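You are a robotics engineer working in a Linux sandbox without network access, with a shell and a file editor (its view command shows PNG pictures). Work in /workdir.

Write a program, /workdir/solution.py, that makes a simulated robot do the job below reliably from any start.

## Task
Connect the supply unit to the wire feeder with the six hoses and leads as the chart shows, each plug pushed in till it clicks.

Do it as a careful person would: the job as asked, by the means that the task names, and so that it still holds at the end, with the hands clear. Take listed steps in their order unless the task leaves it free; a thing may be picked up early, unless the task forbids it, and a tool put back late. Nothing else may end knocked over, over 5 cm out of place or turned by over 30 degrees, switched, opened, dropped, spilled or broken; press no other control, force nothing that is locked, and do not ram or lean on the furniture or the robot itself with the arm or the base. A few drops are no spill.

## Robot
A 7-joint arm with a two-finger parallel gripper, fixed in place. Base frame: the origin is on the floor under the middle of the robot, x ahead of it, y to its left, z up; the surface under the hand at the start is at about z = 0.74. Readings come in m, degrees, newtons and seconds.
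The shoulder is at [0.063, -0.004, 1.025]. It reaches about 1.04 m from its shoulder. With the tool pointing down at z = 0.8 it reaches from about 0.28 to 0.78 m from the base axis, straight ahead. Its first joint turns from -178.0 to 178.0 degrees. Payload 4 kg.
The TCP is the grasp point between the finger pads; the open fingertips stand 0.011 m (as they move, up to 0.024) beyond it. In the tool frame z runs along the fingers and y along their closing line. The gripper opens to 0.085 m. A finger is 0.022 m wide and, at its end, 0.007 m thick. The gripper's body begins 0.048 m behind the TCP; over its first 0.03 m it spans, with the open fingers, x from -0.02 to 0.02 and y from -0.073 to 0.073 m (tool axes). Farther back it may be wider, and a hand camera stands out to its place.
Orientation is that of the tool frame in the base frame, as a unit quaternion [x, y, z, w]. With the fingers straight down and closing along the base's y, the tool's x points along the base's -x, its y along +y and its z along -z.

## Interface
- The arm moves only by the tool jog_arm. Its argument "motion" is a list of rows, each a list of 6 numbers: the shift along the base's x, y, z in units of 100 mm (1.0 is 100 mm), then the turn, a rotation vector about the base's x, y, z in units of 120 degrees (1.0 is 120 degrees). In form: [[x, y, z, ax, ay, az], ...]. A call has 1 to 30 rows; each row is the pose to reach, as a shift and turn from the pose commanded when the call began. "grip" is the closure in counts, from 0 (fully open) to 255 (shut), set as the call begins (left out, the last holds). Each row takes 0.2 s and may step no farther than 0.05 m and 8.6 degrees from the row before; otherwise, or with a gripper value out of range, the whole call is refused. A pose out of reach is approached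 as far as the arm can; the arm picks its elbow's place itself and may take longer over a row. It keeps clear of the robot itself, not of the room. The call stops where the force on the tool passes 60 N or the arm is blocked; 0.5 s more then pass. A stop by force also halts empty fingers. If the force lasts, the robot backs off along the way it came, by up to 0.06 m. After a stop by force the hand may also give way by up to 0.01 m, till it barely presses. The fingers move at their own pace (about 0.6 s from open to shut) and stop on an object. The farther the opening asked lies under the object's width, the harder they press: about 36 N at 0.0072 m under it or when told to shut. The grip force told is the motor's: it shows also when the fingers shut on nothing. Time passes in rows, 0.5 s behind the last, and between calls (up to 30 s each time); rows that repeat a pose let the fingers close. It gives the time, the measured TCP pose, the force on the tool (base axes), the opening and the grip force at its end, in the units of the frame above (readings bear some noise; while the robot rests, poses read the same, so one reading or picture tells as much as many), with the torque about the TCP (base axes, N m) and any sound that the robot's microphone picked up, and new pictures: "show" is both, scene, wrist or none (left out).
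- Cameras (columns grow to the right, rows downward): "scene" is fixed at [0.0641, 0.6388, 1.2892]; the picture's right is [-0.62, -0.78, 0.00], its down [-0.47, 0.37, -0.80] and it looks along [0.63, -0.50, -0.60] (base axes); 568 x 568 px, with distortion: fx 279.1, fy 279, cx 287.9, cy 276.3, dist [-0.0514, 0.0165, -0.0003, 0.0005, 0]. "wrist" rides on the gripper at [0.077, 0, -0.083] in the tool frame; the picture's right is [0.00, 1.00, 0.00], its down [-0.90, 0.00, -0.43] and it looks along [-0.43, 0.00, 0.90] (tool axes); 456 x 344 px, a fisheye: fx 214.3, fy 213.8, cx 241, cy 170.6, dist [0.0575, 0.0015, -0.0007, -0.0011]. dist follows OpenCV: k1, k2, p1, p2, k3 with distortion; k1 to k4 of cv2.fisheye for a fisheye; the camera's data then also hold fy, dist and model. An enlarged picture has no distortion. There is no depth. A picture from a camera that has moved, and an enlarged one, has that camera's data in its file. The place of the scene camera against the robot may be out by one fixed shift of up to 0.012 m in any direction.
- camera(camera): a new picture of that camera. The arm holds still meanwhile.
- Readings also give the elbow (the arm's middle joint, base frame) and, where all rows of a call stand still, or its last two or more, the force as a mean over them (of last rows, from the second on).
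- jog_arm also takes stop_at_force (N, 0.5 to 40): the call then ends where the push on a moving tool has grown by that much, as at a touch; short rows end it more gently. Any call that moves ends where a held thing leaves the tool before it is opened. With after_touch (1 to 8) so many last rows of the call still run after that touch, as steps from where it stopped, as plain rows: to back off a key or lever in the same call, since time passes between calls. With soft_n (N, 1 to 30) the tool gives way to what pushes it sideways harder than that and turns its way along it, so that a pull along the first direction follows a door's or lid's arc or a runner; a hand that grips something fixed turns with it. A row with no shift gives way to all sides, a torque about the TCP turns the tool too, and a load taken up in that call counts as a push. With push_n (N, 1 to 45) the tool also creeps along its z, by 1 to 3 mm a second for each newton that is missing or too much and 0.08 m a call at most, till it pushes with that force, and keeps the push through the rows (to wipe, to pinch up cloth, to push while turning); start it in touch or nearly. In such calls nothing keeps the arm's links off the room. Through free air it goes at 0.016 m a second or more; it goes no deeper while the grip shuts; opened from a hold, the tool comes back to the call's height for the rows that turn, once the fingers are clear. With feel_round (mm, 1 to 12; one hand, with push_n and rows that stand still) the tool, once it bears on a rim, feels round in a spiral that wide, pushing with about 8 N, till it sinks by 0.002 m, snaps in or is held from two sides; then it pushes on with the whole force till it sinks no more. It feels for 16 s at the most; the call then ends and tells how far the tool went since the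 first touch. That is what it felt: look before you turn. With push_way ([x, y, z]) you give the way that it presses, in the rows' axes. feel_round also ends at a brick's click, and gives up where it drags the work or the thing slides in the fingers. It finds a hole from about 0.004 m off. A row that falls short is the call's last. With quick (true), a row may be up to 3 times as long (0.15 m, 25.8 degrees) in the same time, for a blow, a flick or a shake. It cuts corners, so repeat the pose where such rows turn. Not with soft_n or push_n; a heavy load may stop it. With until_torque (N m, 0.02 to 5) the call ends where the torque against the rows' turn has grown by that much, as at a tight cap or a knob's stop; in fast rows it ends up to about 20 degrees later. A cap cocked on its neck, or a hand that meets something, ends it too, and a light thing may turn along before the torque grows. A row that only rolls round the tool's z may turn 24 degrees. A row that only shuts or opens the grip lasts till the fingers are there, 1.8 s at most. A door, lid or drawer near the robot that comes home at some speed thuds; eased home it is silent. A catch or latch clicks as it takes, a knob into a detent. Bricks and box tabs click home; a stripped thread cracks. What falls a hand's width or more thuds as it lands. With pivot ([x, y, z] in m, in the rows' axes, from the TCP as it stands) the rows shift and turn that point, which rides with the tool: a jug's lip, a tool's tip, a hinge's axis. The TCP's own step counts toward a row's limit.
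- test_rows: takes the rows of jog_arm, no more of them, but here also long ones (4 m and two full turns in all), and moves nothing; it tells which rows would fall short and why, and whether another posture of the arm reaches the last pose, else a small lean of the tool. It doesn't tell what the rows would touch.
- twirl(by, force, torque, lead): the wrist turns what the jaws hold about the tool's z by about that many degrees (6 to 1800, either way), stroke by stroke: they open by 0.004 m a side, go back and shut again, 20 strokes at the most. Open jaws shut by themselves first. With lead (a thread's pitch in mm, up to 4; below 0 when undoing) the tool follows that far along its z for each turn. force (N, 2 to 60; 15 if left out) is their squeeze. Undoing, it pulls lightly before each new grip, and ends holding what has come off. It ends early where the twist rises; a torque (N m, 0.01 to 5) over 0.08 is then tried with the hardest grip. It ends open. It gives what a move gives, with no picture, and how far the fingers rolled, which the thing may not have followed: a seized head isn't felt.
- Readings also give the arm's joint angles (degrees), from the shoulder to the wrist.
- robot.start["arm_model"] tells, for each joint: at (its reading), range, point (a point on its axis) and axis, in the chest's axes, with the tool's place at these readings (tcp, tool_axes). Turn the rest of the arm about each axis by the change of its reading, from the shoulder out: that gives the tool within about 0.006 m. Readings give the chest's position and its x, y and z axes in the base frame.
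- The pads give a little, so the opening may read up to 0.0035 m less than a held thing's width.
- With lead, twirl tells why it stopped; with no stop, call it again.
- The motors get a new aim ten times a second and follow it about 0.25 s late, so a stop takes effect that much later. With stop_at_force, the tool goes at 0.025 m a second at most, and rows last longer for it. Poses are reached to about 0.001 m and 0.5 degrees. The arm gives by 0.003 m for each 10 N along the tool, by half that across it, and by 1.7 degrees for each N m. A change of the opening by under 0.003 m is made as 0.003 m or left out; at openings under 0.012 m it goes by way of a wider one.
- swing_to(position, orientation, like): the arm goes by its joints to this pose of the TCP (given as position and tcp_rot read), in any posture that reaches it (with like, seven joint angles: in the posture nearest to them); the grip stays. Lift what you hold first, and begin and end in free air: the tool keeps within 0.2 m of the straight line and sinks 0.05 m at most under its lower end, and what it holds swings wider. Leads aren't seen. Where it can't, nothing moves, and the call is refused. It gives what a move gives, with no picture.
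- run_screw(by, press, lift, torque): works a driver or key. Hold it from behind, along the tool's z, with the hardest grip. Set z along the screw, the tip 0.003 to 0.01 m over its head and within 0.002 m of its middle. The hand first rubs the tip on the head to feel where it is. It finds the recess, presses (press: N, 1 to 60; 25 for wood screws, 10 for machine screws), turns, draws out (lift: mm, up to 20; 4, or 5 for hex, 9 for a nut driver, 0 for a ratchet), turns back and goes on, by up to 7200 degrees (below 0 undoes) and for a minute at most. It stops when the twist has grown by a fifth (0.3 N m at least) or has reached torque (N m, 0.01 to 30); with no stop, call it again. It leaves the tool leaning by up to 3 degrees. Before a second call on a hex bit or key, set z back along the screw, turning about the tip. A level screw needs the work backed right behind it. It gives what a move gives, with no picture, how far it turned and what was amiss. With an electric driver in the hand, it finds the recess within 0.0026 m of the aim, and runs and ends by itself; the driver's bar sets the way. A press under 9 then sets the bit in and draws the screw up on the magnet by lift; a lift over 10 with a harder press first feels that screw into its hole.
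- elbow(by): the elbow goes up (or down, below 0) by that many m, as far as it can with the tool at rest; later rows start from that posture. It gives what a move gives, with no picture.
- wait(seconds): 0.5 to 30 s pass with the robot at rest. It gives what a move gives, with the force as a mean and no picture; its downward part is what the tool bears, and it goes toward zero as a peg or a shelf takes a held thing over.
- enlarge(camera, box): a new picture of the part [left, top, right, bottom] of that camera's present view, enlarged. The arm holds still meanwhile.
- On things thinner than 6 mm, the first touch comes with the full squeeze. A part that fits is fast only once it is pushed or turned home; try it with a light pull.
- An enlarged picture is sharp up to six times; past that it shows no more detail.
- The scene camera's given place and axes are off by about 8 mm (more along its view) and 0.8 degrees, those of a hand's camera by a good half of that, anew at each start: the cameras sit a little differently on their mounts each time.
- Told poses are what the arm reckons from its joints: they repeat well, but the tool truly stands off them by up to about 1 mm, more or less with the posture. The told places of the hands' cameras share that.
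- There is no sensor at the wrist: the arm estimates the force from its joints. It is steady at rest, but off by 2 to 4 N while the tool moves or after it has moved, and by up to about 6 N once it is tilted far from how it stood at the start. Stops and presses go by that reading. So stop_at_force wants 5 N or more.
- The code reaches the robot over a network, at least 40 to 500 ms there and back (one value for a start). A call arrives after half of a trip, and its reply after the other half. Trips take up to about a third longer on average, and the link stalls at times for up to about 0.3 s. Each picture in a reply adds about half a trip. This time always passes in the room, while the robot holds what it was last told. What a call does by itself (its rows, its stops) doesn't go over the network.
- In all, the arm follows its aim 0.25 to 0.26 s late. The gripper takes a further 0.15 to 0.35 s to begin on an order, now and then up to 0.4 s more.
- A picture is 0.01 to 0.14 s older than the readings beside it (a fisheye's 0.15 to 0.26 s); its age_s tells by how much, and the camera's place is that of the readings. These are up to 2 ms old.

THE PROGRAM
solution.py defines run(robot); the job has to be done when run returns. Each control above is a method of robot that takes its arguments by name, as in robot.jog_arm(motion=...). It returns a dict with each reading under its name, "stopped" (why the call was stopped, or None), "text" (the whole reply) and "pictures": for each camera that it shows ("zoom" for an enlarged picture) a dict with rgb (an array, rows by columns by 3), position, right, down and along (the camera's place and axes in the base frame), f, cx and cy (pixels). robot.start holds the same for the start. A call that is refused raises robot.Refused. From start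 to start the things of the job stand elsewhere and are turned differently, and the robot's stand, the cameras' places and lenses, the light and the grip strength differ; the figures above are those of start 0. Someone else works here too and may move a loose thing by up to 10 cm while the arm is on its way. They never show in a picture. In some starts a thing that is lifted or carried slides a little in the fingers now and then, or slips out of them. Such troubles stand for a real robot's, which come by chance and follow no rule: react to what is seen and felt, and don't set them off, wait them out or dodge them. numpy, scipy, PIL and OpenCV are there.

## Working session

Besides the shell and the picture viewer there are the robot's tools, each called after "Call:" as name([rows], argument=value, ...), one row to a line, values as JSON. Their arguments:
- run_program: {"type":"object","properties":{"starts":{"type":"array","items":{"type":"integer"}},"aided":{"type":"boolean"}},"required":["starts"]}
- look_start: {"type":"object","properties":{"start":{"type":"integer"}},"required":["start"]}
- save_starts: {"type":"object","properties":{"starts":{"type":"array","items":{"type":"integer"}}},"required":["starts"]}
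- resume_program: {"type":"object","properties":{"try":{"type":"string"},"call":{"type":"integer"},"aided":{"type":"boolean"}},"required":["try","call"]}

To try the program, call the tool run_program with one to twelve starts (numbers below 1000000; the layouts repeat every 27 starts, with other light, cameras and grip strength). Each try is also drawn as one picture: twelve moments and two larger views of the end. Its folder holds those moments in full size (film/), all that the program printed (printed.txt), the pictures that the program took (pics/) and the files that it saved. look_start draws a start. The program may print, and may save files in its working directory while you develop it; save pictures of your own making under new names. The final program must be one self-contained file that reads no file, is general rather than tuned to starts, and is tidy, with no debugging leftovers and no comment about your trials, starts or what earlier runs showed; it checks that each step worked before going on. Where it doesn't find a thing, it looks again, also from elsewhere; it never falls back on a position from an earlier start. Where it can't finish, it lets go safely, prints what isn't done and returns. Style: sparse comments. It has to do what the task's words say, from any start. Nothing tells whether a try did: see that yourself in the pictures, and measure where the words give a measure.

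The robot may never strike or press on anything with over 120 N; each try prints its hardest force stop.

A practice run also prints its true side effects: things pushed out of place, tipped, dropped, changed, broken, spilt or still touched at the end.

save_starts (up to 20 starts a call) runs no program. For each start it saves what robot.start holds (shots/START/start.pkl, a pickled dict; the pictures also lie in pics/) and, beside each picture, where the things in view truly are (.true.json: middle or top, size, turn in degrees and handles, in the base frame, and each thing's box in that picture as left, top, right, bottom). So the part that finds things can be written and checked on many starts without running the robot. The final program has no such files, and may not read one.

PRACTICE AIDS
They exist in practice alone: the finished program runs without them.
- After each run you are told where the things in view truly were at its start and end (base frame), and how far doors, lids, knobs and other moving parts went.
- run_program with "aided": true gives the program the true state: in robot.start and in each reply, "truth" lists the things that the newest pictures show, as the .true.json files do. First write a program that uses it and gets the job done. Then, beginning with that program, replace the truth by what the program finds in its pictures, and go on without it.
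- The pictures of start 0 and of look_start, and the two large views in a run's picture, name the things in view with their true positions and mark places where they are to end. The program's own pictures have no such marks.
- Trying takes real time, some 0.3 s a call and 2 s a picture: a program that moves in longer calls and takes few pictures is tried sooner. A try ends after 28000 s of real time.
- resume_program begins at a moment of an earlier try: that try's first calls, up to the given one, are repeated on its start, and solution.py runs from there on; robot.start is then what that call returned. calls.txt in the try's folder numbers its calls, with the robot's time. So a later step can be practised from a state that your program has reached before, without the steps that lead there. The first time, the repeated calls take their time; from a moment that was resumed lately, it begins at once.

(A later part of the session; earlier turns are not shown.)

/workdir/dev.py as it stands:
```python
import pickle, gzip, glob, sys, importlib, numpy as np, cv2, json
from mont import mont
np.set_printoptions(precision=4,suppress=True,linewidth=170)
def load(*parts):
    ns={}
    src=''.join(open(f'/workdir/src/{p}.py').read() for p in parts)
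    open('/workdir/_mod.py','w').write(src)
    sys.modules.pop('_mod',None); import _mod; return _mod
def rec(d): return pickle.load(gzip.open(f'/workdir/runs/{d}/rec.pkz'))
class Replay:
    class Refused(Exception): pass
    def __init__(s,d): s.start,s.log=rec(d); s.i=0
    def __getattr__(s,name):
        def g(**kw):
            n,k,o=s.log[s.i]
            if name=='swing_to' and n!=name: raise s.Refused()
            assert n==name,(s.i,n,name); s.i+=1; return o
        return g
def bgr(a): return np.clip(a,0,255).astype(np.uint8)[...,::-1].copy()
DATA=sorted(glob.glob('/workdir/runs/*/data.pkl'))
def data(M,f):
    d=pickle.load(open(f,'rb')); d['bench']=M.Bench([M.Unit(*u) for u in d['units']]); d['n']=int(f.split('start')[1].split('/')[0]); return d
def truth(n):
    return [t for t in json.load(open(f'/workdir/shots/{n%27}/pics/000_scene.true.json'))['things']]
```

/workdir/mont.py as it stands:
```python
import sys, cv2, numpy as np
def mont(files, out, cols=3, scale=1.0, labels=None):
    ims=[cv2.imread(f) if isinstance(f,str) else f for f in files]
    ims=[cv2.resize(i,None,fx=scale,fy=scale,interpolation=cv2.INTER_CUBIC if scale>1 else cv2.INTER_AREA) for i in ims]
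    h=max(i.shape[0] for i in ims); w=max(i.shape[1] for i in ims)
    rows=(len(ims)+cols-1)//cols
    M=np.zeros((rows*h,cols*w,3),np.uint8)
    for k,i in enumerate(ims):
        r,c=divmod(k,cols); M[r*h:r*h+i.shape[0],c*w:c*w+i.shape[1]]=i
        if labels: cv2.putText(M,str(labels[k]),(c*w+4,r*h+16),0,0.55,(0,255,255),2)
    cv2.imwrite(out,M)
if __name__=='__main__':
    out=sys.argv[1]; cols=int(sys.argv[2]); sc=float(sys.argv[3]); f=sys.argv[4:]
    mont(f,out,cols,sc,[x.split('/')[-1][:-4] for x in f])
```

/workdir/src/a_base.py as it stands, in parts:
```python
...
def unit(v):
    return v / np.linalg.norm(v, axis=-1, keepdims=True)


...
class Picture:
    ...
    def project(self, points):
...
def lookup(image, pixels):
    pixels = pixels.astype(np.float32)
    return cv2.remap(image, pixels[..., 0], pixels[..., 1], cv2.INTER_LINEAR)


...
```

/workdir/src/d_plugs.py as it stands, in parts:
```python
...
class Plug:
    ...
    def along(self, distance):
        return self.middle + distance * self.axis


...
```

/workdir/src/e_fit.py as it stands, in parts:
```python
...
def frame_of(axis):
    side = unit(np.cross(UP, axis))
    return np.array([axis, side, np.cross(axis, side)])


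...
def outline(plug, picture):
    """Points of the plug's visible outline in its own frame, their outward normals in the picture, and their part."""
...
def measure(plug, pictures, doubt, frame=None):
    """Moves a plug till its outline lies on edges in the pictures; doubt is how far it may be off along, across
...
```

Call:
run_program(starts=[11,1,21], aided=true)

```text
start 11: the program ran to its end; ended at 94 s after 54 calls; force stops 0; side effects: none; picture: runs/011_start11/film.png
truly, at the start (base frame, m): black current lead middle [0.555, 0.161, 0.745]; black plug middle [0.552, 0.46, 0.751], turned 4.0 degrees; black plug middle [0.558, -0.138, 0.751], turned 4.0 degrees; blue coolant hose middle [0.399, -0.015, 0.744]; blue plug middle [0.365, 0.281, 0.749], turned 9.0 degrees; blue plug middle [0.431, -0.312, 0.749], turned 9.0 degrees; red coolant hose middle [0.615, 0.001, 0.744]; red plug middle [0.661, 0.296, 0.749], turned -3.0 degrees; red plug middle [0.591, -0.293, 0.749], turned 6.0 degrees; green gas hose middle [0.523, 0.034, 0.744]; green plug middle [0.521, 0.332, 0.749], turned 3.0 degrees; green plug middle [0.525, -0.264, 0.749], turned 3.0 degrees; grey control lead middle [0.639, 0.169, 0.745]; grey plug middle [0.619, 0.464, 0.749], turned 6.0 degrees; grey plug middle [0.668, -0.127, 0.749], turned 10.0 degrees; yellow sensing lead middle [0.455, 0.138, 0.744]
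truly, at the end (base frame, m): black current lead middle [0.555, 0.161, 0.745]; black plug middle [0.552, 0.46, 0.751], turned 4.0 degrees; black plug middle [0.558, -0.138, 0.751], turned 4.0 degrees; blue coolant hose middle [0.399, -0.015, 0.744]; blue plug middle [0.365, 0.281, 0.749], turned 9.0 degrees; blue plug middle [0.431, -0.312, 0.749], turned 9.0 degrees; red coolant hose middle [0.615, 0.001, 0.744]; red plug middle [0.661, 0.296, 0.749], turned -3.0 degrees; red plug middle [0.591, -0.293, 0.749], turned 6.0 degrees; green gas hose middle [0.523, 0.034, 0.744]; green plug middle [0.521, 0.332, 0.749], turned 3.0 degrees; green plug middle [0.525, -0.264, 0.749], turned 3.0 degrees; grey control lead middle [0.639, 0.169, 0.745]; grey plug middle [0.619, 0.464, 0.749], turned 6.0 degrees; grey plug middle [0.668, -0.127, 0.749], turned 10.0 degrees; yellow sensing lead middle [0.455, 0.138, 0.744]
calibrated [ 0.0028  0.0024 -0.01   -0.0033 -0.0003  0.0023] 0.118 25 [Unit(middle=array([0.69499312, 0.26852434, 0.78319566]), heading=np.float64(-0.13405171902409677)), Unit(middle=array([ 0.69471745, -0.07104436,  0.78319566]), heading=np.float64(-0.04131772129810052))]

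start 1: the program ran to its end; ended at 88 s after 53 calls; force stops 0; side effects: none; picture: runs/011_start1/film.png
truly, at the start (base frame, m): black current lead middle [0.506, 0.129, 0.745]; black plug middle [0.51, 0.428, 0.751], turned 3.0 degrees; black plug middle [0.502, -0.17, 0.751], turned 3.0 degrees; blue coolant hose middle [0.378, 0.042, 0.744]; blue plug middle [0.377, 0.34, 0.749], turned 2.0 degrees; blue plug middle [0.378, -0.256, 0.749], turned 2.0 degrees; red coolant hose middle [0.611, 0.171, 0.744]; red plug middle [0.604, 0.468, 0.749], turned 4.0 degrees; red plug middle [0.617, -0.127, 0.749], turned 3.0 degrees; green gas hose middle [0.452, 0.037, 0.744]; green plug middle [0.473, 0.334, 0.749], turned -2.0 degrees; green plug middle [0.431, -0.26, 0.749], turned -2.0 degrees; grey control lead middle [0.546, 0.205, 0.744]; grey plug middle [0.549, 0.501, 0.749], turned 1.0 degrees; grey plug middle [0.544, -0.092, 0.749], turned 1.0 degrees; yellow sensing lead middle [0.436, 0.21, 0.744]
truly, at the end (base frame, m): black current lead middle [0.506, 0.129, 0.745]; black plug middle [0.51, 0.428, 0.751], turned 3.0 degrees; black plug middle [0.502, -0.17, 0.751], turned 3.0 degrees; blue coolant hose middle [0.378, 0.042, 0.744]; blue plug middle [0.377, 0.34, 0.749], turned 2.0 degrees; blue plug middle [0.378, -0.256, 0.749], turned 2.0 degrees; red coolant hose middle [0.611, 0.171, 0.744]; red plug middle [0.604, 0.468, 0.749], turned 4.0 degrees; red plug middle [0.617, -0.127, 0.749], turned 3.0 degrees; green gas hose middle [0.452, 0.037, 0.744]; green plug middle [0.473, 0.334, 0.749], turned -2.0 degrees; green plug middle [0.431, -0.26, 0.749], turned -2.0 degrees; grey control lead middle [0.546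, 0.205, 0.744]; grey plug middle [0.549, 0.501, 0.749], turned 1.0 degrees; grey plug middle [0.544, -0.092, 0.749], turned 1.0 degrees; yellow sensing lead middle [0.436, 0.21, 0.744]
calibrated [ 0.0001 -0.0079  0.0103  0.0033  0.0014  0.0024] 0.161 25 [Unit(middle=array([0.64409271, 0.31967034, 0.78320782]), heading=np.float64(0.031635284827223435)), Unit(middle=array([ 0.6442408 , -0.02035037,  0.78320782]), heading=np.float64(0.02631451717389875))]

start 21: the program ran to its end; ended at 85 s after 56 calls; force stops 0; side effects: none; picture: runs/011_start21/film.png
truly, at the start (base frame, m): black current lead middle [0.368, 0.156, 0.747]; black plug middle [0.439, 0.442, 0.751], turned 158.0 degrees; black plug middle [0.367, -0.14, 0.751], turned 6.0 degrees; blue coolant hose middle [0.29, 0.162, 0.744]; blue plug middle [0.302, 0.46, 0.749], turned 0.0 degrees; blue plug middle [0.277, -0.135, 0.749], turned 0.0 degrees; red coolant hose middle [0.542, 0.211, 0.744]; red plug middle [0.54, 0.509, 0.749], turned 3.0 degrees; red plug middle [0.544, -0.087, 0.749], turned 3.0 degrees; green gas hose middle [0.412, 0.29, 0.745]; green plug middle [0.423, 0.587, 0.749], turned 0.0 degrees; green plug middle [0.404, -0.007, 0.749], turned -4.0 degrees; grey control lead middle [0.48, 0.251, 0.744]; grey plug middle [0.479, 0.548, 0.749], turned 1.0 degrees; grey plug middle [0.481, -0.045, 0.749], turned 2.0 degrees; yellow sensing lead middle [0.409, 0.144, 0.744]
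truly, at the end (base frame, m): black current lead middle [0.368, 0.156, 0.747]; black plug middle [0.439, 0.442, 0.751], turned 158.0 degrees; black plug middle [0.367, -0.14, 0.751], turned 6.0 degrees; blue coolant hose middle [0.29, 0.162, 0.744]; blue plug middle [0.302, 0.46, 0.749], turned 0.0 degrees; blue plug middle [0.277, -0.135, 0.749], turned 0.0 degrees; red coolant hose middle [0.542, 0.211, 0.744]; red plug middle [0.54, 0.509, 0.749], turned 3.0 degrees; red plug middle [0.544, -0.087, 0.749], turned 3.0 degrees; green gas hose middle [0.412, 0.29, 0.745]; green plug middle [0.423, 0.587, 0.749], turned 0.0 degrees; green plug middle [0.404, -0.007, 0.749], turned -4.0 degrees; grey control lead middle [0.48, 0.251, 0.744]; grey plug middle [0.479, 0.548, 0.749], turned 1.0 degrees; grey plug middle [0.481, -0.045, 0.749], turned 2.0 degrees; yellow sensing lead middle [0.409, 0.144, 0.744]
calibrated [-0.0004  0.007   0.002  -0.0052  0.0045 -0.0072] 0.251 26 [Unit(middle=array([0.59542071, 0.420418  , 0.7840411 ]), heading=np.float64(0.003172729099861547)), Unit(middle=array([0.59517006, 0.08043767, 0.7840411 ]), heading=np.float64(-0.08693549156260479))]
```

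```bash
cd /workdir && cat >> dev.py <<'E'
PARTS=('a_base','b_units','c_chart','d_plugs','e_fit')
def draw(M,plug,p,scale=1,gain=200):
    im=cv2.resize(bgr(p.tones*gain),None,fx=scale,fy=scale,interpolation=cv2.INTER_CUBIC)
    pts,n,parts=M.outline(plug,p)
    px=p.project(plug.middle+pts@M.frame_of(plug.axis))
    for q,k,m in zip(px,parts,n):
        c=tuple(int(round(x)) for x in (q+.5)*scale-.5)
        cv2.circle(im,c,1,[(255,255,0),(255,0,255),(0,255,0)][k],-1)
    return im
E
cat > /tmp/a.py <<'E'
import sys,time; sys.path.insert(0,'/workdir')
from dev import *
M=load(*PARTS)
ims=[]
for n in (11,1,21):
    d=pickle.load(open(f'runs/011_start{n}/close.pkl','rb'))
    for c,mid,ax,pics,tr in d['plugs']:
        P=[M.Picture(a,d['mount'],h) for a,h in pics]
        t0=time.time()
        mid=mid.copy(); mid[2]=0.7395+M.Plug(c,mid,ax).radius
        p=M.measure(M.Plug(c,mid,ax),P,[.003,.003,.004,.08,.12])
        T=[t for t in truth(n) if c+' plug' in t['name']]
        t=min(T,key=lambda t:np.linalg.norm(t['centre']-mid)) if T else None
        print(n,c,round(p.score,2),p.middle,round(p.heading,1),round(np.degrees(p.axis[2]),1), t and (M.frame_of(p.axis)@(t['centre']-p.middle),t['yaw']),'%.1fs'%(time.time()-t0))
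        if n==1: ims+= [draw(M,p,q) for q in P]
mont(ims,'v/a.png',4,1)
E
python3 /tmp/a.py
```

```text
11 black 0.93 [0.5522 0.4579 0.7492] 90.4 -2.2 (array([0.0021, 0.0002, 0.0018]), 4.0) 0.7s
11 blue 0.89 [ 0.4316 -0.3127  0.7477] -83.6 -2.9 (array([-0.0008, -0.0005,  0.0013]), 9.0) 0.6s
11 red 0.94 [ 0.5912 -0.2943  0.7483] -86.9 -3.4 (array([-0.0013, -0.0001,  0.0006]), 6.0) 0.6s
11 green 0.88 [0.5204 0.3318 0.7474] 90.0 -3.8 (array([ 0.0001, -0.0006,  0.0016]), 3.0) 0.6s
11 yellow 0.92 [0.4526 0.4353 0.7476] 90.4 -2.8 None 0.6s
1 black 0.93 [0.5086 0.4262 0.7497] 89.2 -2.0 (array([ 0.0018, -0.0014,  0.0014]), 3.0) 0.7s
1 blue 0.92 [0.3759 0.3398 0.7479] 90.0 -2.7 (array([ 0.0001, -0.0011,  0.0011]), 2.0) 0.6s
1 green 0.95 [0.4711 0.3339 0.7479] 86.0 -2.7 (array([ 0.0001, -0.0019,  0.0011]), -2.0) 0.6s
1 grey 0.78 [ 0.5437 -0.093   0.7485] -90.4 -3.0 (array([-0.0011,  0.0003,  0.0005]), 1.0) 0.6s
1 yellow 0.96 [ 0.4283 -0.088   0.7479] -91.6 -3.0 None 0.6s
21 black 0.89 [0.4392 0.4421 0.7503] 68.0 -2.0 (array([-0.0002,  0.0001,  0.0007]), 158.0) 0.7s
21 blue 0.93 [0.3022 0.4606 0.7493] 87.5 -3.1 (array([-0.0006,  0.0002, -0.0004]), 0.0) 0.6s
21 green 0.87 [ 0.4042 -0.0064  0.7483] -87.5 -3.4 (array([ 0.0006, -0.0002,  0.0007]), -4.0) 0.6s
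21 grey 0.74 [ 0.4817 -0.0451  0.7505] -89.9 -3.9 (array([-0.    , -0.0007, -0.0015]), 2.0) 0.7s
21 yellow 0.91 [0.3729 0.4385 0.749 ] 85.8 -2.6 None 0.6s
```

View /workdir/v/a.png

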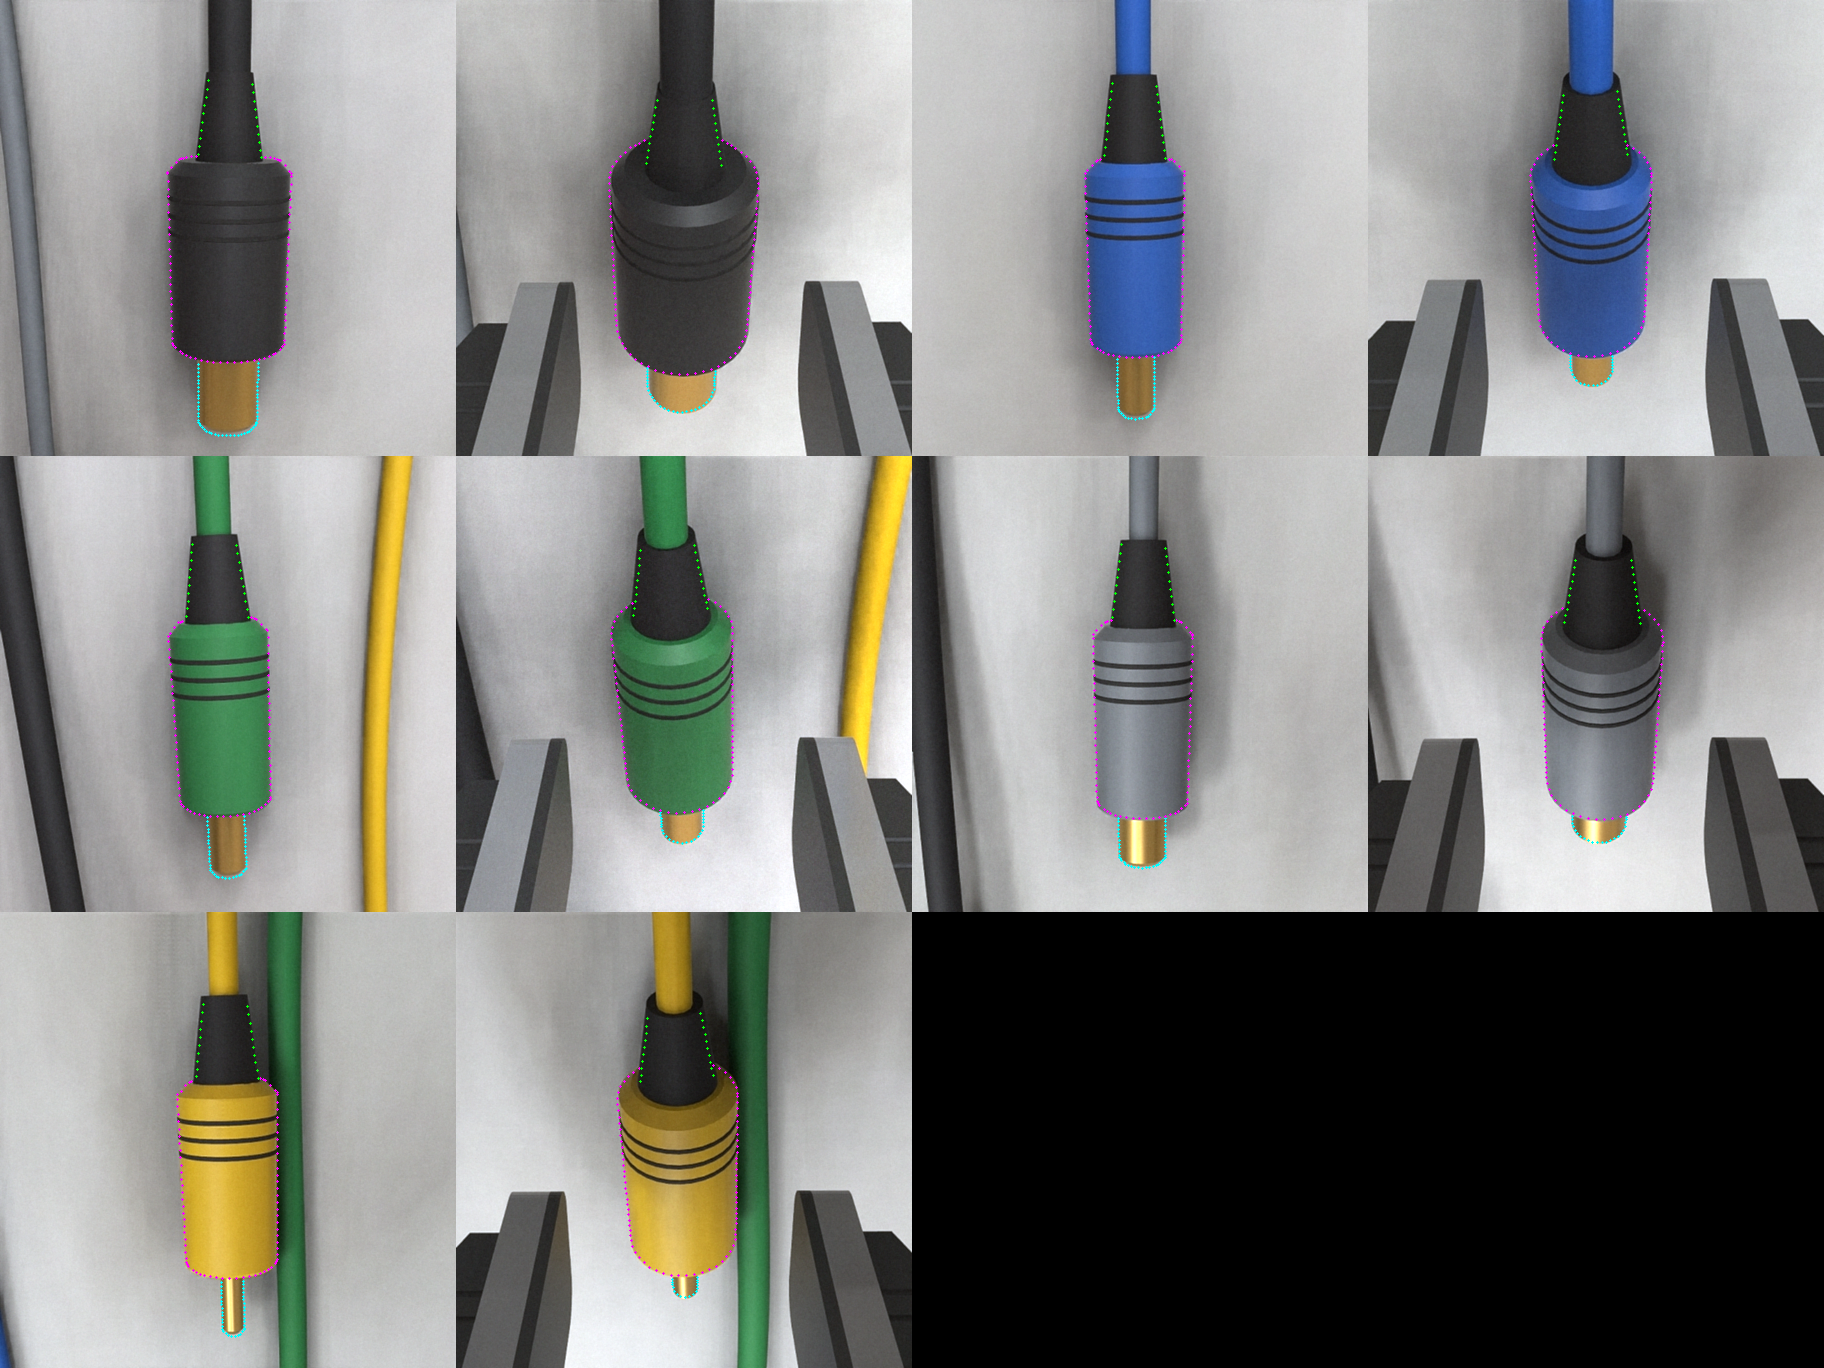

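```bash
cd /workdir && cat > /tmp/shape.py <<'E'
import sys,time; sys.path.insert(0,'/workdir')
from dev import *
from scipy.optimize import least_squares
M=load(*PARTS)
items=[]
for n in (11,1,21):
    d=pickle.load(open(f'runs/011_start{n}/close.pkl','rb'))
    for c,mid,ax,pics,tr in d['plugs']:
        P=[M.Picture(a,d['mount'],h) for a,h in pics]
        mid=mid.copy(); mid[2]=0.7395+M.Plug(c,mid,ax).radius
        p=M.measure(M.Plug(c,mid,ax),P,[.003,.003,.004,.08,.12])
        E=[]
        for q in P:
            pts,nr,parts=M.outline(p,q); px=q.project(p.middle+pts@M.frame_of(p.axis))
            t=np.arange(-9,9.01,0.25); im=cv2.GaussianBlur(q.tones,(0,0),0.8)
            pr=M.lookup(im,px[:,None]+t[None,:,None]*nr[:,None])
            g=np.linalg.norm(pr[:,4:]-pr[:,:-4],axis=2); k=g.argmax(1); ok=(g.max(1)>0.08)&(k>1)&(k<len(t)-6)
            E.append((q,(px+t[k+2][:,None]*nr)[ok],parts[ok]))
        items.append((c,p,E))
kinds={'black':0,'grey':1,'yellow':2}
turn=np.arange(64)*np.pi/32
def shape(x,c):
    k=kinds.get(c,3); R=11 if k==0 else 9
    L,cl,cd,fc,b0,b1,pc,dR=x[:8]; rp,lp=x[8+2*k:10+2*k]; R+=dR
    return [[(0,rp),(lp-pc,rp),(lp,rp-pc)],[(-L,R-cd),(-L+cl,R),(-fc,R),(0,R-fc)],[(-48,b1),(-L,b0)]]
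def res(x):
    out=[]
    for i,(c,p,E) in enumerate(items):
        y=x[16+5*i:21+5*i]; f=M.frame_of(p.axis); o=p.along(.017)+y[:3]@f/1000; f=M.frame_of(M.unit(f[0]+y[3:]@f[1:]/100))
        for q,px,parts in E:
            for k,rad in enumerate(shape(x,c)):
                pts=np.concatenate([np.c_[np.full(64,s),r*np.cos(turn),r*np.sin(turn)] for s,r in rad])/1000
                u=q.project(o+pts@f); h=u[cv2.convexHull(np.float32(u),returnPoints=False)[:,0]]
                e=M.unit(np.roll(h,-1,0)-h); nn=np.c_[e[:,1],-e[:,0]]
                out.append((px[parts==k]@nn.T-(h*nn).sum(1)).max(1))
    return np.concatenate(out)
x0=np.r_[33.5,2.5,2,1,6,4,1,0, 6,16,4.75,11,2.25,14,3.75,14,np.zeros(5*len(items))]
r=least_squares(res,x0,loss='cauchy',f_scale=0.5,diff_step=None,max_nfev=12,jac='2-point')
print(r.x[:16],np.median(abs(r.fun)))
for i,(c,p,E) in enumerate(items):
    y=r.x[16+5*i:21+5*i]; print(c,round(p.middle[2]+y[2]/1000+.017*p.axis[2]-p.radius,4),round(np.degrees(p.axis[2]+y[4]/100),2),end=' | ')
E
time python3 /tmp/shape.py
```

```text
[33.4248  1.3522  1.6619  0.6631  6.0187  3.9299 -0.1343 -0.0976  5.8221 15.927   4.6423 10.9272  2.0494 14.0265  3.4594 14.031 ] 0.544565081089786
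black 0.7381 -2.2 | blue 0.7384 -2.71 | red 0.7388 -3.09 | green 0.7373 -3.63 | yellow 0.7382 -2.5 | black 0.7385 -1.98 | blue 0.7386 -2.65 | green 0.7385 -2.58 | grey 0.7386 -2.8 | yellow 0.7383 -2.87 | black 0.7391 -2.11 | blue 0.7399 -2.9 | green 0.7388 -3.28 | grey 0.7403 -3.78 | yellow 0.7397 -2.48 | 
real	0m22.785s
user	0m23.511s
sys	0m0.569s
```

```bash
cd /workdir && python3 - <<'E'
s=open('/tmp/shape.py').read()
s=s[:s.index('x0=np.r_')]
s=s.replace("rp,lp=x[8+2*k:10+2*k]; R+=dR","rp,lp=x[8+2*k:10+2*k]; R+=dR; tp,fl=x[-2:]")
s=s.replace("(-fc,R),(0,R-fc)","(-fl,R-tp),(0,R-tp-fc)")
s+='''
from scipy.sparse import lil_matrix
x0=np.r_[33.4,2.5,2,1,6,4,0.5,0, 5.8,16,4.6,11,2.1,14,3.5,14,np.zeros(5*len(items)),0,1]
n=[sum(len(px) for q,px,parts in E) for c,p,E in items]; S=lil_matrix((sum(n),len(x0))); S[:,:16]=1; S[:,-2:]=1
for i,a in enumerate(np.r_[0,np.cumsum(n)][:-1]): S[a:a+n[i],16+5*i:21+5*i]=1
r=least_squares(res,x0,loss='soft_l1',f_scale=0.3,max_nfev=60,jac_sparsity=S,x_scale='jac')
print(r.x[:16],r.x[-2:],np.median(abs(r.fun)),r.nfev)
for i,(c,p,E) in enumerate(items):
    y=r.x[16+5*i:21+5*i]; print(c,round(p.middle[2]+y[2]/1000+.017*p.axis[2]-p.radius,4),round(np.degrees(p.axis[2]+y[4]/100),2),end=' | ')
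'''
open('/tmp/shape.py','w').write(s)
E
time python3 /tmp/shape.py
```

```text
[33.8695  1.9263  1.8387  1.0938  6.0234  3.9457  1.0577 -0.0417  5.9174 15.9893  4.7148 10.8478  2.1131 13.8229  3.5041 13.9038] [0.0736 0.9837] 0.5472081146394885 27
black 0.7384 -0.42 | blue 0.7387 0.11 | red 0.7391 0.04 | green 0.7378 -0.03 | yellow 0.7385 0.36 | black 0.7387 -0.34 | blue 0.7388 0.04 | green 0.7388 -0.12 | grey 0.7389 -0.14 | yellow 0.7386 -0.19 | black 0.7395 -0.33 | blue 0.7403 -0.04 | green 0.7392 -0.38 | grey 0.7405 -0.38 | yellow 0.7401 0.33 | 
real	0m22.745s
user	0m18.297s
sys	0m0.692s
```

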